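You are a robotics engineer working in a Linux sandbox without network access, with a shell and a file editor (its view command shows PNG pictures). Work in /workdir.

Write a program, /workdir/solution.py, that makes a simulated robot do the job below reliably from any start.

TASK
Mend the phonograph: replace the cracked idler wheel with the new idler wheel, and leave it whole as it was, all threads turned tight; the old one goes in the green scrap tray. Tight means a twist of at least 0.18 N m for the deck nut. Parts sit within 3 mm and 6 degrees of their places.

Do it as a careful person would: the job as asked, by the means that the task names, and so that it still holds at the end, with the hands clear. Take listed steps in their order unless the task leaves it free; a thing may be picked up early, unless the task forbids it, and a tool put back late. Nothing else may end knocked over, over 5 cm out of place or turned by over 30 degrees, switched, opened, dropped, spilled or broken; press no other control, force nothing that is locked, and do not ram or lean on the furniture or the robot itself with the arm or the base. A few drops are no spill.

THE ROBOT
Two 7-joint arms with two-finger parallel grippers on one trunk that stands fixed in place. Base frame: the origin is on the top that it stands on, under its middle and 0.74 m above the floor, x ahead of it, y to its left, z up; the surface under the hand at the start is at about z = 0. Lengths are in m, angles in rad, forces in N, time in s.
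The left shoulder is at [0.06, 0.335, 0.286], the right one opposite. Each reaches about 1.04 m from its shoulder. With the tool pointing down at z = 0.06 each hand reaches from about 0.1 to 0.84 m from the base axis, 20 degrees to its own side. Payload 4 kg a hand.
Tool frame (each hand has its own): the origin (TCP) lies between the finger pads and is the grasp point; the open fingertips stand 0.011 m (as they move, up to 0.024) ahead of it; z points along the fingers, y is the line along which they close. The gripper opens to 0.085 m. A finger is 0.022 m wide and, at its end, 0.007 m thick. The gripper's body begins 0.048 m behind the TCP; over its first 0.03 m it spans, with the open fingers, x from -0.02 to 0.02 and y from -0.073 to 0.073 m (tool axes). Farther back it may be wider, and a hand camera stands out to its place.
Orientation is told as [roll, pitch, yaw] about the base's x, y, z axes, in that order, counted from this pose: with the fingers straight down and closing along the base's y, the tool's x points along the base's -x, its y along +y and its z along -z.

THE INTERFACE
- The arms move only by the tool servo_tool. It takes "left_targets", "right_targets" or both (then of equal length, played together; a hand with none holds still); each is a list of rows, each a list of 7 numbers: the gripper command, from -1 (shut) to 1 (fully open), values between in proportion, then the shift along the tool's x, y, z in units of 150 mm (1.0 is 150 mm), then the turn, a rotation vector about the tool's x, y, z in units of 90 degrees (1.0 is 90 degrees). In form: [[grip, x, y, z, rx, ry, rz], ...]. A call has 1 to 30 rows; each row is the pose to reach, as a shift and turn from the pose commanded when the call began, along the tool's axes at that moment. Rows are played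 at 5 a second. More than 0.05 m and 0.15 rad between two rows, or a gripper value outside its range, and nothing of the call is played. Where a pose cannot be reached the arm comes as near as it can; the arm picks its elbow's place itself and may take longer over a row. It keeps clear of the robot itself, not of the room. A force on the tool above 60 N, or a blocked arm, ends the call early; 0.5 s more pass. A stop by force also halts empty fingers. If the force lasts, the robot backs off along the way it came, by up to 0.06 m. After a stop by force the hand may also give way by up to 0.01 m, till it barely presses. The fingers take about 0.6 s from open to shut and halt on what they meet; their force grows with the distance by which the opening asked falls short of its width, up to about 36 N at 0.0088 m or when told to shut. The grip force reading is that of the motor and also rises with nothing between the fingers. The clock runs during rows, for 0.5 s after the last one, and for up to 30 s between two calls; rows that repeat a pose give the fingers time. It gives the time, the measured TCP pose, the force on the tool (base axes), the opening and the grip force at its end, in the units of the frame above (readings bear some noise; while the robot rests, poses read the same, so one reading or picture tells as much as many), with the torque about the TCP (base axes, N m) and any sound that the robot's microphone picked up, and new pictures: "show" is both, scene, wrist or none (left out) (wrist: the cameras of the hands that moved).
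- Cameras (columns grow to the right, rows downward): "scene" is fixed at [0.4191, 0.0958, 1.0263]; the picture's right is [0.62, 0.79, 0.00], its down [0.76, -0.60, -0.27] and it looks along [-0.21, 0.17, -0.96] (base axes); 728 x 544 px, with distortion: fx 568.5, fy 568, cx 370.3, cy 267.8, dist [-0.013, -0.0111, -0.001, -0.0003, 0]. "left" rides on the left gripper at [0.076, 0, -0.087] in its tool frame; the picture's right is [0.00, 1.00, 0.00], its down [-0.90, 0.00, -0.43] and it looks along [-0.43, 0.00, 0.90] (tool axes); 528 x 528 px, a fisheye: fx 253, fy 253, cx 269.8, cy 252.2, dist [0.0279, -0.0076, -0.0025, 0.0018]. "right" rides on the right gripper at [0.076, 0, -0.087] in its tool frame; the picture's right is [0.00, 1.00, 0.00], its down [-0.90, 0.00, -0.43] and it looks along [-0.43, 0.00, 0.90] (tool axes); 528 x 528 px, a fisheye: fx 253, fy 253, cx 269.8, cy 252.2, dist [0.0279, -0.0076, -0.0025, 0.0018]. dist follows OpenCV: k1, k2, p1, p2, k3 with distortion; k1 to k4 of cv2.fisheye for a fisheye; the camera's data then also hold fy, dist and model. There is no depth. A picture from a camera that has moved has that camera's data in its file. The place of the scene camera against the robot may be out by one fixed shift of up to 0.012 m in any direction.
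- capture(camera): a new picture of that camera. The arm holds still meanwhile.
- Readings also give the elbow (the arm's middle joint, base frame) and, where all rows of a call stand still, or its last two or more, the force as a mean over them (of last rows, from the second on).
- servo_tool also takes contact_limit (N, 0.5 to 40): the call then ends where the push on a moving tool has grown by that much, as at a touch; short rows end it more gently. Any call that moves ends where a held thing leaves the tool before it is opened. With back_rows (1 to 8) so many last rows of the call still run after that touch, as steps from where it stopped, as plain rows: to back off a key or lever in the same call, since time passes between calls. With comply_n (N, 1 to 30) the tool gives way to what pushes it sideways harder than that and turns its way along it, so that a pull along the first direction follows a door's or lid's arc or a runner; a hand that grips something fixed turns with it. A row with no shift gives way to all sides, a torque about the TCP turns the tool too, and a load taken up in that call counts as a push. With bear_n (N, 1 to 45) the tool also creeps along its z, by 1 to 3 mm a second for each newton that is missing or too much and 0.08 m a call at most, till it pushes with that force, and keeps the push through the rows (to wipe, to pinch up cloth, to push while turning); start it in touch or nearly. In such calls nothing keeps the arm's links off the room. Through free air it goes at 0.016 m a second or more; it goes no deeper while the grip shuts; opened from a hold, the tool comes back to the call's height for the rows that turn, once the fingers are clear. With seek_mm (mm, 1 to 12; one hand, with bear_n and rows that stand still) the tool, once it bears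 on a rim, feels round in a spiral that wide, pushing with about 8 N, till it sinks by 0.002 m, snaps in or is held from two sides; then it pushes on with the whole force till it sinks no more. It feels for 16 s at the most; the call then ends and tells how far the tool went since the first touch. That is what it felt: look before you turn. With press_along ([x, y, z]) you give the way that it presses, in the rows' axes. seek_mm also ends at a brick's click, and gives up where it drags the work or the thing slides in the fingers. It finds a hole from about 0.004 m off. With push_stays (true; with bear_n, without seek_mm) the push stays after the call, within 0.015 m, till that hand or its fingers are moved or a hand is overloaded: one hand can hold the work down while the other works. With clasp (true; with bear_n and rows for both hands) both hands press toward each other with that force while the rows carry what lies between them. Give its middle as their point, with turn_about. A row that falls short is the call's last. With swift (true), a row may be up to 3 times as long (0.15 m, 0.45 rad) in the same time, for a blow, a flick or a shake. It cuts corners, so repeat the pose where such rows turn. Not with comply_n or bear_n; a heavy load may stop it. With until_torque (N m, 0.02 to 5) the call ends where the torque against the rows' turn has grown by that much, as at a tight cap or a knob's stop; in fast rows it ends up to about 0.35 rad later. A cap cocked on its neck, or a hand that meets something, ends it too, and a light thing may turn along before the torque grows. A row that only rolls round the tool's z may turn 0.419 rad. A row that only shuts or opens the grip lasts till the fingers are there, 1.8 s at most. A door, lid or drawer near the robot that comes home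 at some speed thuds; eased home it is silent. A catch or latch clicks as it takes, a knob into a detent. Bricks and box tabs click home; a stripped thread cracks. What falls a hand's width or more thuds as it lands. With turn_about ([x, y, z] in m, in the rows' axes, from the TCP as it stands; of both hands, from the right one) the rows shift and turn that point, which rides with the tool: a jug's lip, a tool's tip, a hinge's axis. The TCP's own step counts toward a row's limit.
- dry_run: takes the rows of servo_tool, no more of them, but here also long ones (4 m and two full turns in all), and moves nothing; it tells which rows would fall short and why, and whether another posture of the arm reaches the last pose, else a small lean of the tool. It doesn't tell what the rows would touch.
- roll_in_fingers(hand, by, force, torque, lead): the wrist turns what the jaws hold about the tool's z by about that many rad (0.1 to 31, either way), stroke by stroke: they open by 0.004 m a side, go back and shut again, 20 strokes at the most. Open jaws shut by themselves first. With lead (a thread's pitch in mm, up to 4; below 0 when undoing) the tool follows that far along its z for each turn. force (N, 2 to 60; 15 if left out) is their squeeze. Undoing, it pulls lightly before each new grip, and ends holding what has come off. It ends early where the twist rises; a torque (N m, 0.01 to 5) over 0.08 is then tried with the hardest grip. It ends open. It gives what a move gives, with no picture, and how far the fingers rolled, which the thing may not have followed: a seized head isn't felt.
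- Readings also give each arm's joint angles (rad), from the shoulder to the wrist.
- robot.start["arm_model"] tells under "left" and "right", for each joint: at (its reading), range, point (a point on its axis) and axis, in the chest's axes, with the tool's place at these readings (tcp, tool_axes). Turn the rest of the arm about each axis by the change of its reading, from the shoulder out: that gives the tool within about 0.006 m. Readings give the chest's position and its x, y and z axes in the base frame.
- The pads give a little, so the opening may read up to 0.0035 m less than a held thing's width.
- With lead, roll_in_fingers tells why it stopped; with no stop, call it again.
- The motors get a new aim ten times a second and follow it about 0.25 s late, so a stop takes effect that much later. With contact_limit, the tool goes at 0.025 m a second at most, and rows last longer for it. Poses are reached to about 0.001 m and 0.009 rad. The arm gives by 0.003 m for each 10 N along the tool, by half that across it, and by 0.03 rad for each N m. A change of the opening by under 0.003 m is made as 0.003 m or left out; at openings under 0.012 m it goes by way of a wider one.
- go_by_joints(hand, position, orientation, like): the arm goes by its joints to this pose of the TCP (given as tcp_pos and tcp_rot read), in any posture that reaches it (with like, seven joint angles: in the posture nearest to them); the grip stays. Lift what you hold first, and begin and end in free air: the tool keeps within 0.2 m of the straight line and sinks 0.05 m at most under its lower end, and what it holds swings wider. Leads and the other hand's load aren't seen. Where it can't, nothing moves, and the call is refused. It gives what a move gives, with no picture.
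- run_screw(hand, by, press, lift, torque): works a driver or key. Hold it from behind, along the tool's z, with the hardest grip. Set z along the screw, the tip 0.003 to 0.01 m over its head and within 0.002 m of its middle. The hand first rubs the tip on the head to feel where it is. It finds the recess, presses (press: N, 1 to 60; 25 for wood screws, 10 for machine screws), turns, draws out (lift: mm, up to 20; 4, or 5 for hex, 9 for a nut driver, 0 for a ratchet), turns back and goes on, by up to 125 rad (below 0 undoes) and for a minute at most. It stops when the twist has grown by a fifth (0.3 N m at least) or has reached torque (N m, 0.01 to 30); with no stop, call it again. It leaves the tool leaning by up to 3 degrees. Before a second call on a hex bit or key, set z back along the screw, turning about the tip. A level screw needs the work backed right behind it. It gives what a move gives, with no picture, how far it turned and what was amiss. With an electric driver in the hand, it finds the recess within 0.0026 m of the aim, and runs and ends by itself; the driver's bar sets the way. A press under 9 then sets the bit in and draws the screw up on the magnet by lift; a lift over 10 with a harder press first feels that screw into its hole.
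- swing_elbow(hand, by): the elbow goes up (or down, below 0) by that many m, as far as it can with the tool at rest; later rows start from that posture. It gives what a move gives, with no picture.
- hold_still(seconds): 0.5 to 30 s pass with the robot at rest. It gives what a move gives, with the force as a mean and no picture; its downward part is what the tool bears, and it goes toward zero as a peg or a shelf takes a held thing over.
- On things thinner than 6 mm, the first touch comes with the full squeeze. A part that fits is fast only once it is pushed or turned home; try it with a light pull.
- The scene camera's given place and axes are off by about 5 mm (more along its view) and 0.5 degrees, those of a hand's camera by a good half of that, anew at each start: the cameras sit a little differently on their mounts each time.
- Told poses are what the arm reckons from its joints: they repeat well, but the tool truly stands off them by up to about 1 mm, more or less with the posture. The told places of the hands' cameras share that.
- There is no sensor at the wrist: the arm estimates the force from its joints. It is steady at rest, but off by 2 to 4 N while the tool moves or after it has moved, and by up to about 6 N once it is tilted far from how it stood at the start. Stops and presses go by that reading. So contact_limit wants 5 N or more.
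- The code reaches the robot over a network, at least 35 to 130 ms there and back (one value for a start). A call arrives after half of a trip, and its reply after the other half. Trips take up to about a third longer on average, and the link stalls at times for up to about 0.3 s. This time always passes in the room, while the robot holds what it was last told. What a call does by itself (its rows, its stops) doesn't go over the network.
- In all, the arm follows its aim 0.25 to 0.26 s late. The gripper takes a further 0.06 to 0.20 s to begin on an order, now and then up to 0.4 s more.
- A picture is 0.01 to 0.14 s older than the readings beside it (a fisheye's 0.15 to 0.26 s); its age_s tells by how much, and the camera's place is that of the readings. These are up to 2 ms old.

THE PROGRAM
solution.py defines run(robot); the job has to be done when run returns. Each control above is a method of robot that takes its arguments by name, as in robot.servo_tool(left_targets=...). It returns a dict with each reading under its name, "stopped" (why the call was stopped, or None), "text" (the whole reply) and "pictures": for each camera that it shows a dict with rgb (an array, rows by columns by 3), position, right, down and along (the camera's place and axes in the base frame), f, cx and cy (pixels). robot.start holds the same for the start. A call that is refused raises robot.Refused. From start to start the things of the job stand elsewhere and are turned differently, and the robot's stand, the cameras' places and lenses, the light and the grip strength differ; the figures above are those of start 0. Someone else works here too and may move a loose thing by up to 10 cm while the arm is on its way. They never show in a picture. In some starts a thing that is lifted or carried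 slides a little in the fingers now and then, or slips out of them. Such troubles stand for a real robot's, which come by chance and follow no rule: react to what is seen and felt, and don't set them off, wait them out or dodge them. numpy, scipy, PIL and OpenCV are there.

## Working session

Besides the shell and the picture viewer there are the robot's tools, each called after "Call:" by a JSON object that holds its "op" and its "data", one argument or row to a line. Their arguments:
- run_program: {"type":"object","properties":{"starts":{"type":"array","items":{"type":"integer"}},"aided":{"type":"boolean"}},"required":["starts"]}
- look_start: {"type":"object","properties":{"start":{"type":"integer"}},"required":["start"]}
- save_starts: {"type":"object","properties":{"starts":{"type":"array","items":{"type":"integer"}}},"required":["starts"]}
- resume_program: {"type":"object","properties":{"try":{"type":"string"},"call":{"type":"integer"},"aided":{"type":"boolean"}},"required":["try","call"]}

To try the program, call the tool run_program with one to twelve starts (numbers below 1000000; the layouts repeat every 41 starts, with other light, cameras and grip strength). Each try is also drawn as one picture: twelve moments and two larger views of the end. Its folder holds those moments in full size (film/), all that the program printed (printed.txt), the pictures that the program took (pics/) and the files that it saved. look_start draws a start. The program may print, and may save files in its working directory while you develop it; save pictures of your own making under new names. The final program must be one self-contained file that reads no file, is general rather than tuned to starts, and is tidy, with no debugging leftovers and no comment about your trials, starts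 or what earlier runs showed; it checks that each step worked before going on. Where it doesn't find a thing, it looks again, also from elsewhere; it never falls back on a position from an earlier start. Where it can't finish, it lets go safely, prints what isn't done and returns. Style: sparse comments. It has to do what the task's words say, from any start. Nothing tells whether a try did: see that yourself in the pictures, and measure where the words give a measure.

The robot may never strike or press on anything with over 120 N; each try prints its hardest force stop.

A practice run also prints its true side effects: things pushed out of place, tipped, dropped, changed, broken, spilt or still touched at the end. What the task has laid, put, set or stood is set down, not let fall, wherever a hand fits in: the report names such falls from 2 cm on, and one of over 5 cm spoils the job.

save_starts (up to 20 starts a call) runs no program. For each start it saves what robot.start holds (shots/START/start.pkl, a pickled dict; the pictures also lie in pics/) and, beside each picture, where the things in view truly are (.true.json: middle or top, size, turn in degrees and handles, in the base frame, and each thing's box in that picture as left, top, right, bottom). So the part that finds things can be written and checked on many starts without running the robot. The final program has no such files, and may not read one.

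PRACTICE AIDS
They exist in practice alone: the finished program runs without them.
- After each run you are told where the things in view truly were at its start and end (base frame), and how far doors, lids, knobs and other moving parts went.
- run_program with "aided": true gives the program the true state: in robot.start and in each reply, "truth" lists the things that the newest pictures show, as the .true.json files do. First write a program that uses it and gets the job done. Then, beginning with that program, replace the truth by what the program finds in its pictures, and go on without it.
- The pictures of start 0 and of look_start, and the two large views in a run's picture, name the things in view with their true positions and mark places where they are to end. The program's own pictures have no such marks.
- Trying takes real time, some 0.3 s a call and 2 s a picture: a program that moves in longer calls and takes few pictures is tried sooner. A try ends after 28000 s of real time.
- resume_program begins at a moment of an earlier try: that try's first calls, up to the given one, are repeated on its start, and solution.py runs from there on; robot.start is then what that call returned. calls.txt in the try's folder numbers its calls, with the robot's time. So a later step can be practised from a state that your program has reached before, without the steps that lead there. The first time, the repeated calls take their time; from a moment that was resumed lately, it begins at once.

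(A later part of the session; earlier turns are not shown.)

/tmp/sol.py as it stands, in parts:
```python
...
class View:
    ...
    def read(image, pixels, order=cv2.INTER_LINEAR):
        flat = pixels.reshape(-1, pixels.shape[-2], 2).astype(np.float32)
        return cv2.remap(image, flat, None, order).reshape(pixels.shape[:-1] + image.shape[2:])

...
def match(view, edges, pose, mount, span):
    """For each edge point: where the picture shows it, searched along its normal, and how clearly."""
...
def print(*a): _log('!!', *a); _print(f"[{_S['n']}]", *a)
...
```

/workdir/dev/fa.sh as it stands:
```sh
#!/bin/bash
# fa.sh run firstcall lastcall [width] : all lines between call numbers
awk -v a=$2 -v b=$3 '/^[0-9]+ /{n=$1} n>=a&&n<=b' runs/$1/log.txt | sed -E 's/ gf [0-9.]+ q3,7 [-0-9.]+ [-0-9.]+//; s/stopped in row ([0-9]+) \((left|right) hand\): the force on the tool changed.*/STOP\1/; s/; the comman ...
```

```bash
cd /workdir; cat > /tmp/a.py <<'E'
import glob,re,numpy as np
for f in sorted(glob.glob('runs/01[68]_*/log.txt')+glob.glob('runs/02*/log.txt')):
    L=open(f).read().split('\n')
    for i,l in enumerate(L):
        m=re.match(r'   held est-true \[(.*?)\] yaw \S+ tilt (\d+) toolx \[(.*?)\]',l)
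        if m:
            d=np.array(m.group(1).split(),float); tx=np.array(m.group(3).split(),float)
            if abs(d[2])>1.2 or np.hypot(*d[:2])>1.6 or int(m.group(2))>1: print(f[5:-8],L[i-2][:4],L[i-1][7:70],'| held',d,'alongx',round(-d[:2]@tx,1),'tilt',m.group(2))
        if 'shifted in the' in l: print(f[5:-8],L[i-2][:4],L[i-1],'SHIFTED')
E
python /tmp/a.py; cat > dev/g.sh <<'E'
#!/bin/bash
dev/fa.sh $1 $2 $3 400 | sed -E 's/fit\/thread_on\///; s/the (left|right) tool went since the first touch//; s/stopped in row [0-9]+ \((left|right) hand\)//' | grep -v "${4:-/settle\| settle}" | cut -c1-175
E
chmod +x dev/g.sh; dev/g.sh 020_start16 192 276
```

```text
016_start17 208     fit keeper cap moved [-1.6 -2.3  0. ] 0.0 sup 0.58 est-true [-1.  -2.  -0.5] yaw -0.1 tilt 0 SHIFTED
016_start17 220     fit keeper cap moved [-1.3 -2.2  0. ] 0.0 sup 0.25 est-true [-0.2 -2.4  0.4] yaw -1.2 tilt 0 SHIFTED
016_start17 235     fit keeper cap moved [-1.2 -2.8  0. ] 0.0 sup 0.33 est-true [-1.  -2.9 -0.6] yaw -0.1 tilt 0 SHIFTED
016_start17 248     fit keeper cap moved [2.1 0.7 0. ] 0.0 sup 0.0 est-true [2.4 0.4 0.5] yaw -0.4 tilt 0 SHIFTED
016_start17 263     fit keeper cap moved [1.4 1.4 0. ] 0.0 sup 0.0 est-true [ 1.7  1.  -0. ] yaw -0.4 tilt 0 SHIFTED
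016_start17 278     fit keeper cap moved [2.1 1.4 0. ] 0.0 sup 0.0 est-true [2.4 1.8 0.1] yaw 0.0 tilt 0 SHIFTED
016_start17 290     fit keeper cap moved [2.1 1.4 0. ] 0.0 sup 0.0 est-true [ 2.6  1.1 -0.2] yaw -0.4 tilt 0 SHIFTED
016_start17 305     fit keeper cap moved [-1.1 -2.1  0. ] 0.0 sup 0.36 est-true [-1.4 -2.3  0.5] yaw -0.1 tilt 0 SHIFTED
016_start17 320     fit keeper cap moved [-0.6 -2.1  0. ] 0.0 sup 0.45 est-true [-0.8 -2.3  0.5] yaw -1.1 tilt 0 SHIFTED
016_start17 335     fit keeper cap moved [-1.3 -2.5  0. ] 0.0 sup 0.33 est-true [-1.  -2.3 -0.3] yaw -0.3 tilt 0 SHIFTED
016_start23 220     fit keeper cap moved [2.8 2.8 0. ] 0.0 sup 0.0 est-true [3.  5.2 0.3] yaw 1.3 tilt 1 SHIFTED
016_start23 234     fit keeper cap moved [ 2.8 -2.8  0. ] 0.0 sup 0.0 est-true [ 1.3 -1.4 -0. ] yaw 1.2 tilt 0 SHIFTED
016_start23 249     fit keeper cap moved [ 2.8 -2.8  0. ] 0.0 sup 0.0 est-true [ 1.8 -1.1  0.5] yaw 0.6 tilt 1 SHIFTED
016_start23 261     fit keeper cap moved [ 2.8 -2.8  0. ] 0.0 sup 0.0 est-true [ 1.9 -1.3  0.1] yaw 1.4 tilt 0 SHIFTED
016_start23 282     fit keeper cap moved [ 2.8 -2.8  0. ] 0.0 sup 0.0 est-true [ 1.7 -1.6 -0. ] yaw 1.4 tilt 1 SHIFTED
016_start23 297     fit keeper cap moved [ 2.8 -2.8  0. ] 0.0 sup 0.0 est-true [ 1.8 -1.9 -0.1] yaw 1.5 tilt 1 SHIFTED
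016_start23 309     fit keeper cap moved [ 2.8 -2.8  0. ] 0.0 sup 0.0 est-true [ 0.8 -1.4 -0.1] yaw 1.4 tilt 0 SHIFTED
016_start23 324     fit keeper cap moved [ 2.8 -2.8  0. ] 0.0 sup 0.0 est-true [ 1.1 -1.7 -0.2] yaw 1.5 tilt 0 SHIFTED
016_start3 237     fit keeper cap moved [ 2.8 -2.8  0. ] 0.0 sup 0.0 est-true [ 2.5 -2.7 -0.2] yaw -0.1 tilt 1 SHIFTED
016_start3 252     fit keeper cap moved [ 2.8 -2.8  0. ] 0.0 sup 0.0 est-true [ 3.  -3.3 -0.2] yaw 0.7 tilt 1 SHIFTED
016_start3 265     fit keeper cap moved [ 2.8 -2.8  0. ] 0.0 sup 0.0 est-true [ 3.1 -3.2  0.8] yaw 0.9 tilt 0 SHIFTED
016_start3 277     fit keeper cap moved [ 2.1 -2.1  0. ] 0.0 sup 0.0 est-true [ 2.5 -3.1  0.9] yaw 1.1 tilt 0 SHIFTED
016_start3 292     fit keeper cap moved [ 2.1 -2.1  0. ] 0.0 sup 0.0 est-true [ 2.2 -1.9 -0.1] yaw 3.3 tilt 0 SHIFTED
016_start3 304     fit keeper cap moved [ 2.8 -2.8  0. ] 0.0 sup 0.0 est-true [ 2.  -2.9  0.1] yaw 3.1 tilt 0 SHIFTED
016_start3 316     fit keeper cap moved [ 2.8 -2.8  0. ] 0.0 sup 0.0 est-true [ 2.7 -3.7 -0. ] yaw 6.8 tilt 0 SHIFTED
016_start3 331     fit keeper cap moved [ 2.8 -2.8  0. ] 0.0 sup 0.0 est-true [ 1.9 -3.   0.3] yaw 6.9 tilt 0 SHIFTED
016_start3 346     fit keeper cap moved [ 2.8 -2.8  0. ] 0.0 sup 0.0 est-true [ 2.9 -2.7  0.4] yaw 7.2 tilt 0 SHIFTED
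016_start3 361     fit keeper cap moved [ 2.8 -2.8  0. ] 0.0 sup 0.0 est-true [ 3.3 -3.2  0.2] yaw 10.0 tilt 0 SHIFTED
016_start6 244     fit keeper cap moved [-1.4  2.8  0. ] 0.0 sup 0.0 est-true [-0.4  3.   0.3] yaw -0.4 tilt 0 SHIFTED
016_start6 302     fit keeper cap moved [2.8 0.  0. ] 0.0 sup 0.0 est-true [ 4.2 -0.4  0.5] yaw -0.4 tilt 1 SHIFTED
016_start6 317     fit keeper cap moved [-2.1  2.8  0. ] 0.0 sup 0.0 est-true [-1.4  2.7  0.1] yaw -0.8 tilt 1 SHIFTED
018_start10 415  platter moved [-0.2  0.2  0. ] 0.0 sup 0.55 est-true [-0.3  0.3 | held [-0.1  0.1  1.9] alongx -0.0 tilt 0
018_start10 483  spindle cap moved [0.1 1.  0. ] 0.0 sup 0.64 est-true [0.7 1.9  | held [0.7 1.  1.6] alongx -1.2 tilt 0
018_start26 224  new wheel moved [0.5 0.4 0. ] 0.0 sup 0.95 est-true [0.6 0.2 1. | held [ 0.1 -0.1  1.3] alongx -0.1 tilt 0
018_start26 259  deck plate moved [-0.3  0.2  0. ] -0.01 sup 0.76 est-true [-0.5 | held [-0.1 -0.1  1.7] alongx -0.1 tilt 0
018_start3 384  platter moved [-0.8 -1.2  0. ] 0.0 sup 0.55 est-true [-0.5 -0.2 | held [0.3 1.  1.7] alongx -1.0 tilt 1
018_start38 327  deck plate moved [0.3 0.3 0. ] -0.3 sup 0.96 est-true [0.5 0.3  | held [ 0.3 -0.1  1.4] alongx -0.3 tilt 0
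018_start38 395  rear nut moved [-0.6  0.6  0. ] 0.0 sup 0.94 est-true [ 1.  -0. | held [ 1.7 -0.8  0.2] alongx -1.9 tilt 0
020_start16 196  new wheel moved [ 2.8 -0.6  0. ] 0.0 sup 0.41 est-true [ 3.3 -0 | held [ 0.5 -0.3  5.5] alongx -0.6 tilt 0
020_start23 233  keeper cap moved [-0.7 -0.5  0. ] 0.0 sup 0.67 est-true [-1.6   | held [-0.9  0.8  1.5] alongx -0.1 tilt 3
020_start27 297  deck plate moved [-2.5  1.4  0. ] -0.05 sup 0.69 est-true [-2.5 | held [0.1 0.  4.7] alongx -0.0 tilt 0
020_start29 446  new wheel moved [-0.8  1.3  0. ] 0.0 sup 0.91 est-true [-0.  -0 | held [ 0.7 -1.8  0.3] alongx -1.9 tilt 0
020_start29 493  deck plate moved [-0.  -0.4  0. ] -0.18 sup 0.92 est-true [ 0.6 | held [ 0.7 -0.1  1.3] alongx -0.7 tilt 0
020_start34 585  new wheel moved [-0.2  0.3  0. ] 0.0 sup 0.95 est-true [0.4 2.1 | held [0.6 1.8 0.7] alongx -1.9 tilt 0
020_start34 635  deck plate moved [ 0.1 -0.3  0. ] -0.07 sup 0.91 est-true [1.   | held [0.9 1.2 2. ] alongx -1.5 tilt 1
020_start34 850  platter moved [-0.4 -0.1  0. ] 0.0 sup 1.0 est-true [ 0.2 -0.6  | held [ 0.7 -0.5  1.4] alongx -0.6 tilt 0
020_start5 281  front nut moved [-1.1 -1.4  0. ] 0.0 sup 1.0 est-true [ 0.4 -0. | held [ 1.5  0.9 -1.2] alongx -1.7 tilt 0
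020_start5 401  platter moved [ 3.7 -1.1  0. ] 0.0 sup 0.4 est-true [ 4.1 -1.3  | held [ 0.4 -0.2  5.5] alongx -0.2 tilt 0
020_start7 262     fit deck plate moved [ 0.9 -4.4  0. ] -0.05 sup 0.63 est-true [ 1.  -4.4  6. ] yaw 0.3 tilt 0 SHIFTED
020_start7 355  rear nut moved [2.6 0.3 0. ] 0.0 sup 0.85 est-true [3.8 0.  3.9 | held [ 1.2 -0.3  3.9] alongx -1.1 tilt 0
020_start7 516  spindle cap moved [-0.3 -0.   0. ] 0.0 sup 0.52 est-true [ 0.6  | held [ 0.9 -2.1  0. ] alongx -2.3 tilt 0
192 436.6 take/seize/shift r 4 [0.3235,-0.0078,0.0333] [-0.007,0.002,-2.222] F [0.1,-0.5,0.7] Tz 0.07 w 0.0297 
193 437.8 take/grip r 1 [0.3234,-0.0078,0.0345] [-0.009,0.002,-2.222] F [-0.1,-0.9,0.5] Tz 0.07 w 0.0147 
194 438.7 take/lift/shift r 2 [0.3233,-0.0077,0.0399] [-0.009,0.0,-2.22] F [-0.4,-1.0,-0.1] Tz -0.07 w 0.0147 
195 443.3 fit/go r 20 [0.3637,-0.2973,0.1088] [0.002,0.003,2.66] F [-1.0,-0.7,-0.8] Tz -0.07 w 0.0147 
196 443.3 fit/look
   fit new wheel moved [ 2.8 -0.6  0. ] 0.0 sup 0.41 est-true [ 3.3 -0.9  5.5] yaw -165.1 tilt 0
   held est-true [ 0.5 -0.3  5.5] yaw -85.0 tilt 0 toolx [ 0.89 -0.46]
   refine 1 moved [-0.1  0.2  0. ] -0.05 sup 0.73 
200 450.1 shift r 18 [0.3652,-0.2971,0.0642] [0.002,0.003,2.66] F [-0.8,-1.4,0.2] Tz 0.1 w 0.0147 STOP15
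201 451.9 shift r 6 [0.3644,-0.2973,0.0877] [0.002,0.003,2.66] F [0.2,-0.4,-1.7] Tz -0.03 w 0.0147 
205 458.3 shift r 18 [0.3649,-0.2968,0.0644] [0.002,0.004,2.66] F [0.3,-0.6,1.6] Tz 0.11 w 0.0147 STOP14
206 460.1 shift r 6 [0.3643,-0.296,0.088] [0.003,0.005,2.66] F [1.1,-2.2,-1.7] Tz 0.04 w 0.0147 
212 466.6 shift r 18 [0.3661,-0.2973,0.0795] [-0.002,-0.002,2.66] F [-0.4,-1.2,-1.2] Tz 0.15 w 0.0147 STOP5
213 467.8 shift r 3 [0.3665,-0.2971,0.0883] [-0.002,-0.002,2.658] F [0.2,0.0,-1.3] Tz -0.02 w 0.0147 
219 473.9 shift r 18 [0.3644,-0.2946,0.087] [0.007,0.007,2.655] F [0.0,-0.4,-0.4] Tz -0.14 w 0.0147 STOP3
220 486.9 feel_round r 2 [0.3646,-0.2968,0.0642] [0.002,0.009,2.653] F [0.3,2.0,0.1] Tz 0.11 w 0.0147 : [0.0,-0.0012,-0.0142] | : it sank and bears again,or is held from two s
221 488.1 shift r 6 [0.3648,-0.2969,0.0642] [0.002,0.01,2.653] F [1.0,1.8,-0.2] Tz 0.03 w 0.0147 STOP3
222 489.9 shift r 6 [0.3644,-0.2969,0.0875] [0.002,0.009,2.653] F [-0.2,1.1,-1.4] Tz -0.06 w 0.0147 
228 495.9 shift r 18 [0.3642,-0.2967,0.0876] [0.0,0.002,2.661] F [-0.2,0.6,-0.2] Tz -0.03 w 0.0147 STOP3
229 509.0 feel_round r 2 [0.3646,-0.2972,0.064] [-0.01,0.0,2.653] F [-0.6,-0.1,-1.0] Tz 0.04 w 0.0147 : [-0.0002,-0.0003,-0.0002] | : it sank and bears again,or is held from t
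230 510.2 shift r 6 [0.3646,-0.2972,0.064] [-0.01,0.0,2.653] F [-0.6,-0.3,-0.9] Tz 0.09 w 0.0147 STOP3
231 511.9 shift r 6 [0.3642,-0.2977,0.0882] [-0.01,0.0,2.653] F [-0.2,-0.1,-1.6] Tz -0.08 w 0.0147 
237 518.0 shift r 18 [0.3648,-0.2983,0.0875] [-0.007,-0.003,2.662] F [0.8,2.3,0.4] Tz -0.07 w 0.0147 STOP3
238 524.2 feel_round r 2 [0.3653,-0.2963,0.0642] [0.03,-0.002,2.663] F [-1.1,-0.9,1.6] Tz 0.12 w 0.0147 : [0.0007,0.002,-0.0235] | : it sank and bears again,or is held from tw
239 525.5 shift r 6 [0.3653,-0.2963,0.0642] [0.03,0.0,2.663] F [-1.0,-0.9,1.2] Tz 0.1 w 0.0147 STOP3
240 527.2 shift r 6 [0.3651,-0.2966,0.088] [0.03,0.0,2.663] F [-0.1,-0.6,-0.3] Tz -0.1 w 0.0147 
!! Trying again: the new wheel does not go onto its pin.
241 531.1 recover/set_down/go r 16 [0.3276,-0.0235,0.0475] [-0.003,0.002,-2.789] F [-0.9,-0.6,-0.5] Tz 0.05 w 0.0147 
242 532.9 recover/set_down/shift r 12 [0.3274,-0.0236,0.0388] [-0.003,0.002,-2.789] F [-2.0,-0.1,1.7] Tz 0.06 w 0.0147 STOP6
243 534.3 recover/set_down/let_go/grip r 1 [0.3274,-0.0236,0.0388] [-0.003,0.002,-2.789] F [-1.5,0.2,1.2] Tz 0.05 w 0.0299 
244 535.5 recover/set_down/let_go/shift r 3 [0.3274,-0.0231,0.0652] [-0.003,0.002,-2.789] F [-0.3,0.3,0.9] Tz 0.0 w 0.0299 
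## PLAN new wheel seat -> seat right lean 0 turn 262 [ 0.36 -0.3   0.03 -2.44]
245 538.8 take/go r 11 [0.3273,-0.0238,0.0838] [0.002,-0.007,-2.265] F [-1.5,-0.8,0.5] Tz 0.12 w 0.0299 
246 538.8 take/sight_part/look
   fit new wheel moved [0.2 0.4 0. ] 0.0 sup 0.98 est-true [0.3 0.8 0. ] yaw -165.2 tilt 0
248 541.9 take/seize/shift r 4 [0.3276,-0.0234,0.0338] [0.004,-0.007,-2.265] F [-0.1,-0.1,0.4] Tz 0.07 w 0.0299 
249 543.1 take/grip r 1 [0.3275,-0.0235,0.0337] [0.005,0.002,-2.266] F [0.3,-0.5,-0.1] Tz -0.06 w 0.0161 
250 544.1 take/lift/shift r 2 [0.3273,-0.0233,0.0398] [0.005,0.002,-2.266] F [0.7,-0.5,-0.7] Tz -0.05 w 0.0161 
251 549.4 fit/go r 24 [0.3653,-0.297,0.1086] [0.005,0.002,2.141] F [-0.7,-0.6,0.3] Tz 0.14 w 0.0161 
252 549.4 fit/look
   fit new wheel moved [0.1 0.9 0. ] 0.0 sup 0.96 est-true [ 0.4  0.5 -0.2] yaw -164.8 tilt 0
   held est-true [ 0.3 -0.3 -0.2] yaw -25.0 tilt 0 toolx [ 0.54 -0.84]
   refine 1 moved [0. 0. 0.] 0.02 sup 0.73 
258 558.9 shift r 18 [0.3647,-0.2972,0.0584] [0.005,0.002,2.141] F [0.1,-0.8,0.4] Tz -0.03 w 0.0161 STOP18
   on pin new wheel foot-seat [ 0.1 -0.9 -0.4] case-true 
259 560.2 fit/let_go/grip r 1 [0.3648,-0.2973,0.0584] [0.005,-0.003,2.141] F [0.6,-0.3,-0.2] Tz -0.03 w 0.0297 
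260 561.4 fit/let_go/shift r 3 [0.3644,-0.2973,0.0846] [0.003,-0.003,2.141] F [0.6,-1.9,-0.2] Tz -0.08 w 0.0297 
## DONE new wheel seat 561.4
## PLAN keeper cap seat -> seat right lean 0 turn 218 [ 0.36 -0.3   0.04 -1.14]
261 566.1 take/go r 18 [0.4338,0.0639,0.0758] [0.002,-0.005,-2.829] F [-0.9,0.5,1.2] Tz 0.12 w 0.0297 
262 566.1 take/sight_part/look
   fit keeper cap moved [-0.1  0.3  0. ] 0.0 sup 0.96 est-true [0.6 0.7 0. ] yaw 0.6 tilt 0
267 571.9 take/seize/shift r 3 [0.4332,0.0648,0.0265] [0.002,-0.005,-2.829] F [0.5,-0.4,1.6] Tz -0.05 w 0.0297 
268 573.1 take/grip r 1 [0.4331,0.0648,0.0264] [0.002,-0.005,-2.829] F [0.5,-0.4,1.6] Tz -0.05 w 0.0 
!! Trying again: the fingers missed the keeper cap.
269 574.1 recover/grip r 1 [0.4331,0.0648,0.0263] [0.002,-0.005,-2.829] F [0.5,-0.4,1.6] Tz -0.05 w 0.0121 
270 575.3 recover/shift r 3 [0.4326,0.0644,0.0516] [0.002,-0.005,-2.829] F [0.8,-0.4,-0.7] Tz -0.14 w 0.0121 
## PLAN keeper cap seat -> seat right lean 0 turn 188 [ 0.36 -0.3   0.04 -1.14]
271 578.7 take/go r 12 [0.4328,0.0646,0.0757] [-0.004,0.0,2.936] F [-0.5,-2.3,0.2] Tz 0.1 w 0.0299 
272 578.7 take/sight_part/look
   fit keeper cap moved [-3.5 -3.5  0. ] 0.0 sup 0.0 
   sweep pale 1 0.15 0.002 [ 0.44  0.04  0.   -6.62] 0.68
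   fit keeper cap moved [2.8 0.7 0. ] 0.0 sup 0.0 
273 582.1 take/sight_part/search/views_of/go r 13 [0.4126,0.0449,0.181] [0.005,-0.005,-2.323] F [1.5,0.3,-0.1] Tz 0.03 w 0.0851 
274 582.1 take/sight_part/search/views_of/look
   fit keeper cap moved [0. 0. 0.] 0.0 sup 0.0 est-true [   2.7 -329.7   43.5] yaw -40.0 tilt 0
   sweep pale 1 0.16 0.002 [ 0.36  0.04  0.   -6.62] 0.66
   fit keeper cap moved [-2.2 -2.3  0. ] 0.0 sup 0.68 est-true [-0.1  0.7  0. ] yaw 5.6 tilt 0
   sweep pale 1 0.16 0.002 [ 0.28  0.07  0.   -6.62] 0.97
   fit keeper cap moved [ 2.1 -1.3  0. ] 0.0 sup 0.17 est-true [-82.7  35.9   4. ] yaw 5.6 tilt 0
   sweep pale 1 0.16 0.002 [ 0.45  0.22  0.   -6.62] 0.9
   fit keeper cap moved [7.5 2.2 0. ] 0.0 sup 0.24 est-true [ 92.1 192.8  16. ] yaw 5.6 tilt 0
   sweep pale 1 0.16 0.002 [ 0.45  0.22  0.   -6.62] 0.93
   fit keeper cap moved [ 7.5 -0.3  0. ] 0.0 sup 0.28 est-true [ 92.1 190.3  21. ] yaw 5.6 tilt 0
   sweep pale 1 0.16 0.002 [ 0.45  0.21  0.   -6.62] 0.92
   fit keeper cap moved [ 8.2 -3.7  0. ] 0.0 sup 0.21 est-true [ 92.8 178.   55. ] yaw 5.6 tilt 0
   sweep pale 1 0.16 0.002 [ 0.45  0.21  0.   -6.62] 0.91
   fit keeper cap moved [ 8.4 -2.2  0. ] 0.0 sup 0.24 est-true [ 93.  177.5  59. ] yaw 5.6 tilt 0
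   sweep pale 1 0.16 0.002 [ 0.45  0.2   0.   -6.62] 0.87
   fit keeper cap moved [ 8.6 -4.9  0. ] 0.0 sup 0.29 est-true [ 93.2 165.7  78. ] yaw 5.6 tilt 0
!! Trying again: the keeper cap had to be sought.
275 583.6 recover/grip r 1 [0.4125,0.045,0.1808] [0.005,-0.005,-2.323] F [1.4,0.3,-0.1] Tz 0.03 w 0.0851 
276 584.8 recover/shift r 3 [0.4125,0.0449,0.2056] [0.005,-0.005,-2.323] F [-0.1,0.4,0.4] Tz -0.1 w 0.0851 
## PLAN keeper cap seat -> seat right lean 0 turn 218 [ 0.36 -0.3   0.04 -1.14]
```

```bash
cd /workdir; ls; ls src dev; wc -l src/*; cat src/a_head.py src/b_arm.py src/d_things.py src/e_bench.py
```

```text
dev
lay.py
pics
runs
shots
solution.py
src
start0
tab.py
dev:
base.py
e1.py
e10.py
e11.py
e12.py
e2.py
e3.py
e4.py
e5.py
e6.py
e7.py
e8.py
e9.py
ed.py
fa.sh
fl.sh
g.sh
ins.py
k1.py
k2.py
k3.py
k4.py
k5.py
k6.py
kin.py
lib.py
m3.pkl
map0.pkl
map1.pkl
map10.pkl
map11.pkl
map12.pkl
map13.pkl
map14.pkl
map15.pkl
map16.pkl
map17.pkl
map18.pkl
map19.pkl
map2.pkl
map20.pkl
map21.pkl
map22.pkl
map23.pkl
map24.pkl
map25.pkl
map26.pkl
map27.pkl
map28.pkl
map29.pkl
map3.pkl
map30.pkl
map31.pkl
map32.pkl
map33.pkl
map34.pkl
map35.pkl
map36.pkl
map37.pkl
map38.pkl
map39.pkl
map4.pkl
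map40.pkl
map5.pkl
map6.pkl
map7.pkl
map8.pkl
map9.pkl
mk.sh
mounts.pkl
p1.py
p2.py
pr.py
pull.py
reg.py
res.py
t1.py
t2.py
t3.py
t4.py
t5.py
t6.py
t7.py
t8.py
v1.py
v2.py
v3.py
v4.py
v5.py
v6.py
v7.py
vis.py
world.py
wrap.py
x_seek.py
x_torque.py

src:
a_head.py
b_arm.py
c_vision.py
d_things.py
e_bench.py
f_plan.py
g_motion.py
h_find.py
i_job.py
   60 src/a_head.py
   45 src/b_arm.py
  239 src/c_vision.py
  119 src/d_things.py
  192 src/e_bench.py
  188 src/f_plan.py
  111 src/g_motion.py
   70 src/h_find.py
  525 src/i_job.py
 1549 total
"""Replaces the idler wheel of a phonograph: strips it, swaps the wheel and builds it up again."""
from dataclasses import dataclass, field
from itertools import product

import cv2
import numpy as np
from scipy import ndimage
from scipy.optimize import least_squares
from scipy.spatial.transform import Rotation

UP = np.array([0.0, 0.0, 1.0])
FLIP = np.diag([-1.0, 1.0, -1.0])
HANDS = ("left", "right")


class Trouble(Exception):
    """A step that cannot be done."""


class Mishap(Trouble):
    """A step that went wrong and is worth another try."""


def wrap(angle):
    return (angle + np.pi) % (2 * np.pi) - np.pi


def ramp(value, low, high):
    return np.clip((value - low) / (high - low), 0, 1)


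def turn(axis, angle):
    angle = np.asarray(angle, float)
    c, s = np.cos(angle), np.sin(angle)
    i, j = (axis + 1) % 3, (axis + 2) % 3
    m = np.zeros(angle.shape + (3, 3))
    m[..., axis, axis] = 1
    m[..., i, i], m[..., i, j], m[..., j, i], m[..., j, j] = c, -s, s, c
    return m


def carry(pose, points):
    """Takes points from the frame of a pose [x, y, z, yaw] to the base frame."""
    return pose[:3] + np.asarray(points, float) @ turn(2, pose[3]).T


def lattice(*axes):
    return np.stack(np.meshgrid(*axes, indexing="ij"), -1).reshape(-1, len(axes))


def hoop(radius, z, count=12):
    angle = np.arange(count) * 2 * np.pi / count
    return np.stack([radius * np.cos(angle), radius * np.sin(angle), np.full(count, z)], 1)


def frame(half_x, half_y, z, count=5):
    share = np.linspace(-0.85, 0.85, count)
    return np.vstack([lattice(share * half_x, [-half_y, half_y], [z]), lattice([-half_x, half_x], share * half_y, [z])])


# ---------------------------------------------------------------- arm and hand

SHOULDER = {"left": np.array([0.06, 0.33, 0.286]), "right": np.array([0.06, -0.33, 0.286])}
UPPER_ARM, FOREARM, WRIST = 0.4208, 0.3143, 0.3095
JOINT_SIGN = {"left": np.array([-1, 1, 1, 1, 1, 1, 1]), "right": np.array([1, 1, -1, 1, -1, 1, -1])}
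FULL_OPENING = 0.085
CAMERA_PLACE = np.array([0.076, 0.0, -0.087])


def forward(hand, joints):
    """TCP, tool axes, elbow and wrist for these joint angles."""
    q = np.asarray(joints, float) * JOINT_SIGN[hand]
    r = turn(2, q[..., 0]) @ turn(1, q[..., 1])
    elbow = SHOULDER[hand] + UPPER_ARM * r[..., 2]
    r = r @ turn(2, q[..., 2]) @ turn(1, q[..., 3])
    wrist = elbow + FOREARM * r[..., 2]
    r = r @ turn(2, q[..., 4]) @ turn(1, q[..., 5]) @ turn(2, q[..., 6] + np.pi)
    return wrist + WRIST * r[..., 2], r, elbow, wrist


def inverse(hand, pos, rot):
    """Joint angles of the posture with the highest elbow."""
    d = pos - WRIST * rot[..., 2] - SHOULDER[hand]
    span = np.linalg.norm(d, axis=-1)
    azimuth = np.arctan2(d[..., 1], d[..., 0])
    bend = np.arccos(np.clip((span**2 - UPPER_ARM**2 - FOREARM**2) / (2 * UPPER_ARM * FOREARM), -1, 1))
    lift = np.arccos(d[..., 2] / span) - np.arctan2(FOREARM * np.sin(bend), UPPER_ARM + FOREARM * np.cos(bend))
    m = np.swapaxes(turn(2, azimuth) @ turn(1, lift + bend), -1, -2) @ rot @ turn(2, np.pi)
    q5 = np.arctan2(m[..., 1, 2], m[..., 0, 2])
    q6 = np.arccos(np.clip(m[..., 2, 2], -1, 1))
    m = np.swapaxes(turn(2, q5) @ turn(1, q6), -1, -2) @ m
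    q7 = np.arctan2(m[..., 1, 0], m[..., 0, 0])
    return np.stack([azimuth, lift, 0 * lift, bend, q5, q6, q7], -1) * JOINT_SIGN[hand]


def tool_axes(yaw, lean):
    """Fingers down, turned about the vertical by yaw and leant about their closing line."""
    return turn(2, yaw) @ FLIP @ turn(1, lean)


def fingertip(opening):
    """How far the fingertips stand ahead of the TCP."""
    return np.sqrt(0.0571**2 - (opening / 2 - 0.005) ** 2) - 0.0325


# ---------------------------------------------------------------- the things
# The case's frame lies on the table under the spindle, with x toward the tonearm.

HIDDEN = np.nan
ORIGIN = np.zeros(4)
ALL_YAWS = np.radians(np.arange(-180, 180, 4))
STUDS = [(-0.087, 0.077), (0.087, -0.077)]
PIN = (0.053, 0.0)
TRAY_FLOOR = 0.004
PITCH, THREAD = 0.001, 0.006
STUD_HEIGHT = 0.0165


def sheet(across, up):
    """Points on the leaflet's sloping page; up runs from 0 at its foot to 1 at its top."""
    return np.array([[x, -0.0965 + 0.16 * s, round(0.265 * s, 3)] for x, s in lattice(across, up)])


CASE_PATTERN = [
    ("red", lattice([0.113, 0.12, 0.153], np.linspace(-0.09, 0.09, 7), [0.055])),
    ("plain", lattice(np.linspace(-0.085, 0.075, 5), np.linspace(-0.075, 0.075, 4), [0.06])),
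    ("not plain", frame(0.116, 0.106, 0.06)),
    ("not red", lattice([0.175], np.linspace(-0.09, 0.09, 5), [0.0])),
]
TRAY_PATTERN = [("green", frame(0.044, 0.044, 0.02)), ("not green", frame(0.058, 0.058, 0.02))]
LEAFLET_PATTERN = [
    ("pale", sheet([-0.2, 0.2], [0.04, 0.25, 0.5, 0.75, 0.96])),
    ("plain", sheet(np.linspace(-0.18, 0.18, 7), [0.04, 0.96])),
    ("not wood", sheet(np.linspace(-0.16, 0.16, 5), [0.25, 0.5, 0.75])),
    ("not plain", sheet(np.linspace(-0.18, 0.18, 5), [-0.05, 1.06])),
    *(("wood", sheet([side], [0.1, 0.25, 0.5, 0.75, 0.96])) for side in (-0.23, 0.23)),
]
CASE_OUTSIDE = rectangle((-0.11, 0.16), (-0.1, 0.1), 0.0, 0.053, REDDER)
CASE_INSIDE = rectangle((-0.0986, 0.0986), (-0.0888, 0.0888), 0.055, 0.0212, LIGHTER)


@dataclass(eq=False)
class Part:
    name: str
    seat: tuple             # its foot in the case's frame
    radius: float
    slab: float             # height of its widest piece
    height: float
    width: float            # across the place where it is gripped
    hold: float             # the fingertips above its foot
    entry: float            # height above the seat at which it meets its pin
    edges: np.ndarray       # those that show where it lies loose
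    seated_edges: np.ndarray
    pattern: list
    fastening: str = "none"
    half: tuple = (0.0, 0.0)
    sides: int = 24         # flats of the place where it is gripped
    pose: np.ndarray = None
    seated: bool = True
    berth: np.ndarray = None
    undone: float = 0.0
    failed: list = field(default_factory=list)

    @property
    def is_plate(self):
        return self.half[0] > 0

    @property
    def screwed_on(self):
        return self.seated and self.fastening == "thread"

    @property
    def opening(self):
        return self.width + 0.014

    @property
    def grip_turns(self):
        return (np.arange(self.sides) + 0.5) * 2 * np.pi / self.sides

    def outline(self):
        return frame(*self.half, 0.0, 9) * 1.04 if self.is_plate else hoop(self.radius, 0.0, 20)


def make_parts():
    none = np.zeros((0, 9))
    cap = circle(0.0144, 0.0, 0.0122, GREYER)
    ring = np.vstack([circle(0.019, 0.0, 0.016, YELLOWER), circle(0.0123, 0.016, 0.016, DARKER)])
    mat = circle(0.0808, 0.0158, 0.0158, DARKER)
    platter = np.vstack([mat, circle(0.0121, 0.034, 0.034, LIGHTER), circle(0.0038, 0.034, 0.034, DARKER)])
    nut = np.vstack([circle(0.0123, 0.0048, 0.015, YELLOWER), circle(0.0031, 0.015, 0.015, DARKER)])
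    plate = rectangle((-0.105, 0.105), (-0.095, 0.095), 0.0, 0.004, LIGHTER)
    deck = np.vstack([plate, circle(0.0046, 0.0175, 0.0175, DARKER)])
    keeper = np.vstack([circle(0.0078, 0.0097, 0.0097, ANY_STEP), circle(0.0079, 0.0, HIDDEN, ANY_STEP)])
    disc = circle(0.0168, 0.0068, 0.0068, LIGHTER)
    hub = np.vstack([disc, circle(0.0078, 0.0068, 0.018, YELLOWER), circle(0.0032, 0.018, 0.018, DARKER)])

    def spot(tone, radius, z, clear):
        return [(tone, hoop(radius, z)), ("wood", hoop(clear, 0.0))]

    wheel = dict(seat=(*PIN, 0.025), radius=0.024, slab=0.007, height=0.018, width=0.0156, hold=0.0095, entry=0.0246,
                 seated_edges=disc)
    parts = [
        Part("spindle cap", (0, 0, 0.096), 0.0145, 0.015, 0.015, 0.0284, 0.002, 0.0095, cap, none,
             spot("plain", 0.009, 0.008, 0.028), "snap"),
        Part("adaptor ring", (0, 0, 0.078), 0.019, 0.016, 0.016, 0.0373, 0.003, 0.018, ring,
             circle(0.019, 0.0, HIDDEN, YELLOWER), spot("yellow", 0.016, 0.016, 0.036), sides=12),
        Part("platter", (0, 0, 0.062), 0.085, 0.016, 0.034, 0.023, 0.018, 0.0435, platter, mat,
             spot("plain", 0.072, 0.016, 0.102), sides=8),
        *(Part(name, (*stud, 0.059), 0.013, 0.015, 0.015, 0.025, 0.003, 0.012, nut, nut,
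               spot("yellow", 0.008, 0.012, 0.026), "thread") for name, stud in zip(("rear nut", "front nut"), STUDS)),
        Part("deck plate", (0, 0, 0.055), 0.0, 0.004, 0.018, 0.0352, 0.006, 0.0505, deck, plate,
             [("not wood", frame(0.097, 0.087, 0.004)), ("pale", hoop(0.05, 0.004)), ("wood", frame(0.114, 0.104, 0.004))],
             half=(0.105, 0.095), sides=12),
        Part("keeper cap", (*PIN, 0.0435), 0.008, 0.01, 0.01, 0.0158, 0.002, 0.006, keeper, none,
             spot("pale", 0.004, 0.009, 0.017), "snap"),
        Part("old wheel", edges=hub, **wheel,
             pattern=[("pale", hoop(0.013, 0.007)), ("yellow", hoop(0.005, 0.014)), ("not plain", hoop(0.021, 0.007))]),
        Part("new wheel", edges=np.vstack([hub, circle(0.0238, 0.0, 0.007, GREYER)]), seated=False, **wheel,
             pattern=[("dark", hoop(0.0205, 0.007)), ("pale", hoop(0.013, 0.007)), ("yellow", hoop(0.003, 0.012)),
                      ("wood", hoop(0.036, 0.0))]),
    ]
    return {part.name: part for part in parts}


# ---------------------------------------------------------------- room to move
# A solid is a box (middle, axes, half sides) whose plan is rounded outward by a radius.

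CARRY_HEIGHT = 0.122
PADS = 24
MAP_STEP, MAP_CELLS = 0.01, 60


def block(pose, x, y, z, radius=0.0):
    low, high = np.transpose([x, y, z])
    return carry(pose, (low + high) / 2), turn(2, pose[3]), (high - low) / 2, radius


def post(pose, centre, radius, top):
    return block(pose, [centre[0]] * 2, [centre[1]] * 2, (0, top), radius)


def part_solids(part, pose):
    x, y = part.half
    return [block(pose, (-x, x), (-y, y), (0, part.slab), part.radius), post(pose, (0, 0), part.width / 2, part.height)]


ROBOT_SOLIDS = [
    post(ORIGIN, (0, 0), 0.055, 0.06),
    block(ORIGIN, (-0.1, 0.076), (-0.027, 0.027), (0.06, 0.103), 0.003),
    (np.array([-0.11, 0, 0.5]), turn(1, -0.264), np.array([0, 0, 0.42]), 0.03),
    *(post(ORIGIN, SHOULDER[hand], 0.06, 0.33) for hand in HANDS),
]


def gaps(points, solids):
    """The distance from each point to the nearest solid, up to 0.16."""
    flat = points.reshape(-1, 3)
    low, high = flat.min(0), flat.max(0)
    nearest = np.full(len(flat), 0.16)
    for middle, axes, half, radius in solids:
        extent = abs(axes) @ half + radius + 0.16
        if np.any(middle + extent < low) or np.any(middle - extent > high):
            continue
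        x, y, z = (abs((flat - middle) @ axes) - half).T
        plan = np.hypot(np.maximum(x, 0), np.maximum(y, 0)) + np.minimum(np.maximum(x, y), 0) - radius
        distance = np.hypot(np.maximum(plan, 0), np.maximum(z, 0)) + np.minimum(np.maximum(plan, z), 0)
        nearest = np.minimum(nearest, distance)
    return nearest.reshape(points.shape[:-1])


def hand_balls(opening):
    """Balls (x, y, z, radius) in the tool's frame that cover the hand; the first PADS are the finger pads."""
    tip, y = fingertip(opening), opening / 2
    pad = lattice([-0.007, 0, 0.007], [y + 0.004], tip - np.array([0.004, 0.012, 0.02, 0.028]), [0.004])
    finger = np.vstack([
        lattice([-0.006, 0.006], [y + 0.008], [tip - 0.035], [0.008]),
        lattice([-0.006, 0.006], [y + 0.016], [tip - 0.043], [0.009]),
        lattice([-0.007, 0.007], [y + 0.023], [tip - 0.053], [0.011]),
        lattice([-0.006, 0.006], [y / 2 + 0.038], [tip - 0.072], [0.014]),
        [[0, y / 2 + 0.018, -0.04, 0.012], [0, 0.054, -0.07, 0.018], [0, 0.054, -0.09, 0.018], [0.056, 0.028, -0.145, 0.022]],
    ])
    body = [[0, 0, -0.08, 0.036], [-0.03, 0, -0.095, 0.025], [0.05, 0, -0.11, 0.02], [0.082, 0, -0.1, 0.023],
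            *([0, 0, z, 0.046] for z in np.linspace(-0.115, -WRIST, 6))]
    return np.vstack([pad, pad * [1, -1, 1, 1], finger, finger * [1, -1, 1, 1], body])


def strain(joints):
    """A cost for a posture: small where it is easy, infinite where it is out of reach."""
    azimuth, _, _, bend, _, pitch, twist = np.moveaxis(abs(joints), -1, 0)
    able = (azimuth < 2.4) & (bend > 0.33) & (bend < 2.46) & (pitch > 0.15) & (pitch < 1.97) & (twist < 2.45)
    cost = 0.15 * twist**2 + 2 * ramp(twist, 1.8, 2.45) + ramp(bend, 0.7, 0.33) + ramp(bend, 2.3, 2.46)
    return np.where(able, cost, np.inf)


def bearing(hand, pos):
    d = np.asarray(pos)[..., :2] - SHOULDER[hand][:2]
    return np.arctan2(d[..., 1], d[..., 0]), np.linalg.norm(d, axis=-1)


def yaw_for(hand, pos, twist):
    """The tool's yaw at which the last joint stands at this twist from its middle."""
    return bearing(hand, pos)[0] - np.pi - twist


def twist_for(hand, pos, yaw):
    return wrap(yaw_for(hand, pos, yaw))


def grasp_pose(part, foot, yaw, lean):
    """The tool's place and axes when it holds the part whose foot is here."""
    rot = tool_axes(yaw, lean)
    aside = 0.012 * np.sin(lean)
    height = part.hold + 0.004 * np.cos(lean) + (0.011 - abs(aside)) * abs(np.sin(lean))
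    pinch = foot[..., :3] + np.multiply.outer(height, UP)
    return pinch + np.asarray(aside)[..., None] * rot[..., 0] - (fingertip(part.width) - 0.004) * rot[..., 2], rot


class Bench:
    """What is known of the table and the things on it."""

    def __init__(self):
        self.parts = make_parts()
        self.case = self.tray = self.leaflet = None
        self.bins = []
        self.map_centre = self.room = self.doubt = None

    def seat_of(self, part):
        return np.array([*carry(self.case, part.seat), self.case[3]])

    def pose_of(self, part):
        return self.seat_of(part) + [0, 0, min(part.undone, THREAD), 0] if part.seated else part.pose

    def case_edges(self):
        deck, platter = self.parts["deck plate"], self.parts["platter"]
        shown = [CASE_OUTSIDE] if deck.seated else [CASE_OUTSIDE, CASE_INSIDE]
        for part in self.parts.values():
            covered = part.seat[2] < deck.seat[2] and deck.seated or part.fastening == "thread" and not platter.seated
            if part.seated and not covered:
                shown.append(part.seated_edges + [*part.seat[:2], 0, 0, part.seat[2], part.seat[2], 0, 0, 0])
        return np.vstack(shown)

    def solids(self, hand=None, without=()):
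        found = ROBOT_SOLIDS + self.bins + [post(ORIGIN, SHOULDER[other], 0.075, 0.8) for other in HANDS if hand and other != hand]
        case = self.case
        if case is not None:
            found += [block(case, x, y, (0, top)) for x, y, top in [
                ((-0.11, 0.16), (-0.1, 0.1), 0.021), ((-0.11, -0.098), (-0.1, 0.1), 0.055), ((0.098, 0.16), (-0.1, 0.1), 0.055),
                ((-0.11, 0.16), (-0.1, -0.088), 0.055), ((-0.11, 0.16), (0.088, 0.1), 0.055), ((0.02, 0.07), (-0.113, -0.1), 0.04),
                ((0.123, 0.148), (-0.055, 0.04), 0.096), ((0.12, 0.15), (0.04, 0.11), 0.106)]]
            found += [post(case, (0, 0), 0.028, 0.04), post(case, (0, 0), 0.0035, 0.1055), post(case, (0.081, 0), 0.004, 0.04)]
            found += [post(case, stud, 0.003, 0.071) for stud in STUDS]
            for part in self.parts.values():
                if part not in without and self.pose_of(part) is not None:
                    found += part_solids(part, self.pose_of(part))
        if self.tray is not None:
            for side in (-0.047, 0.047):
                found += [block(self.tray, (-0.05, 0.05), (side, side), (0, 0.022), 0.003),
                          block(self.tray, (side, side), (-0.05, 0.05), (0, 0.022), 0.003)]
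        if self.leaflet is not None:
            page = turn(2, self.leaflet[3]) @ turn(0, -np.arctan2(0.16, 0.265))
            found += [(carry(self.leaflet, [0, -0.0165, 0.1325]), page, np.array([0.21, 0.001, 0.168]), 0.014),
                      block(self.leaflet, (-0.21, 0.21), (0.0, 0.1), (0, 0.15), 0.014)]
        return found

    def look_up(self, chart, points):
        cells = (points[..., :2] - self.map_centre) / MAP_STEP + MAP_CELLS
        return ndimage.map_coordinates(chart, np.moveaxis(cells, -1, 0), order=1)

    def off_the_table(self, views, points):
        """Whether the points lie past the table's front edge or far off, where the walls look like its top."""
        yaws, depths = self.case[3] + np.radians(np.arange(-44, 45)), np.arange(-0.56, -0.08, 0.005)
        strip = lattice(depths, np.linspace(-0.45, 0.45, 31), [0.0])[:, [1, 0, 2]]
        profile = top_view(views, "wood", self.case[:3] + strip @ np.swapaxes(turn(2, yaws), 1, 2), 0.5)
        profile = profile.reshape(len(yaws), len(depths), -1).mean(2)
        steps = profile[:, 4:] - profile[:, :-4] + 0.2 * (profile[:, 3:-1] - profile[:, 1:-3])
        i, j = np.unravel_index(np.argmax(steps), steps.shape)
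        offsets = points - self.case[:3]
        past = (offsets @ turn(2, yaws[i])[:, 1] < depths[j + 2]) & (steps[i, j] > 0.35)
        return past | (offsets @ turn(2, self.case[3])[:, 1] > 0.32) | (np.linalg.norm(offsets, axis=-1) > 0.57)

    def chart(self, views):
        """Maps the bins, how far each place lies inside the table's rim, and where its wood did not show."""
        self.map_centre = self.case[:2].copy()
        grid = floor_grid(self.map_centre, 2 * MAP_CELLS, MAP_STEP / 2)
        surely = np.max([top_view([view], "table", grid, 0.0) for view in views], 0)
        bare = cv2.medianBlur(surely * top_view(views, "wood", grid, 0.0), 5)[::2, ::2] > 0.4
        bare[gaps(grid[::2, ::2] + 0.01 * UP, self.solids()) < 0.05] = True
        bare[self.off_the_table(views, grid[::2, ::2])] = False
        top = np.zeros(bare.shape, np.uint8)
        cv2.fillConvexPoly(top, cv2.convexHull(np.argwhere(ndimage.binary_opening(bare, iterations=4).T).astype(np.int32)), 1)
        self.room = ndimage.distance_transform_edt(np.pad(top, 1))[1:-1, 1:-1] * MAP_STEP
        self.doubt = ndimage.gaussian_filter(1.0 - bare, 4)
        self.bins = []
        for tone in ("blue", "yellow"):
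            seen = np.minimum(*(top_view(views, tone, grid + z * UP, 0.0) for z in (0.0, 0.06))) > 0.5
            labels, count = ndimage.label(ndimage.binary_opening(seen, iterations=3))
            for label in range(1, count + 1):
                (x, y), size, angle = cv2.minAreaRect(grid[labels == label][:, :2].astype(np.float32))
                if min(size) > 0.05:
                    self.bins.append((np.array([x, y, 0.07]), turn(2, np.radians(angle)), np.array([*size, 0.14]) / 2, 0.03))


def clearance(hand, pos, rot, opening, solids, load=None):
    """For each pose: the posture's cost, and the room round the pads and round the rest of the arm and its load."""
    joints = inverse(hand, pos, rot)
    _, _, elbow, wrist = forward(hand, joints)
    balls = hand_balls(opening)
    if load is not None:
        balls = np.vstack([balls, np.c_[load, np.zeros(len(load))]])
    points = pos[..., None, :] + balls[:, :3] @ np.swapaxes(rot, -1, -2)
    links = [wrist + share * (elbow - wrist) for share in (0.25, 0.5, 0.75, 1.0)]
    points = np.concatenate([points, np.stack(links, -2)], -2)
    room = np.minimum(gaps(points, solids), points[..., 2] + 0.002) - np.r_[balls[:, 3], [0.055] * len(links)]
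    return strain(joints), room[..., :PADS].min(-1), room[..., PADS:].min(-1)
```

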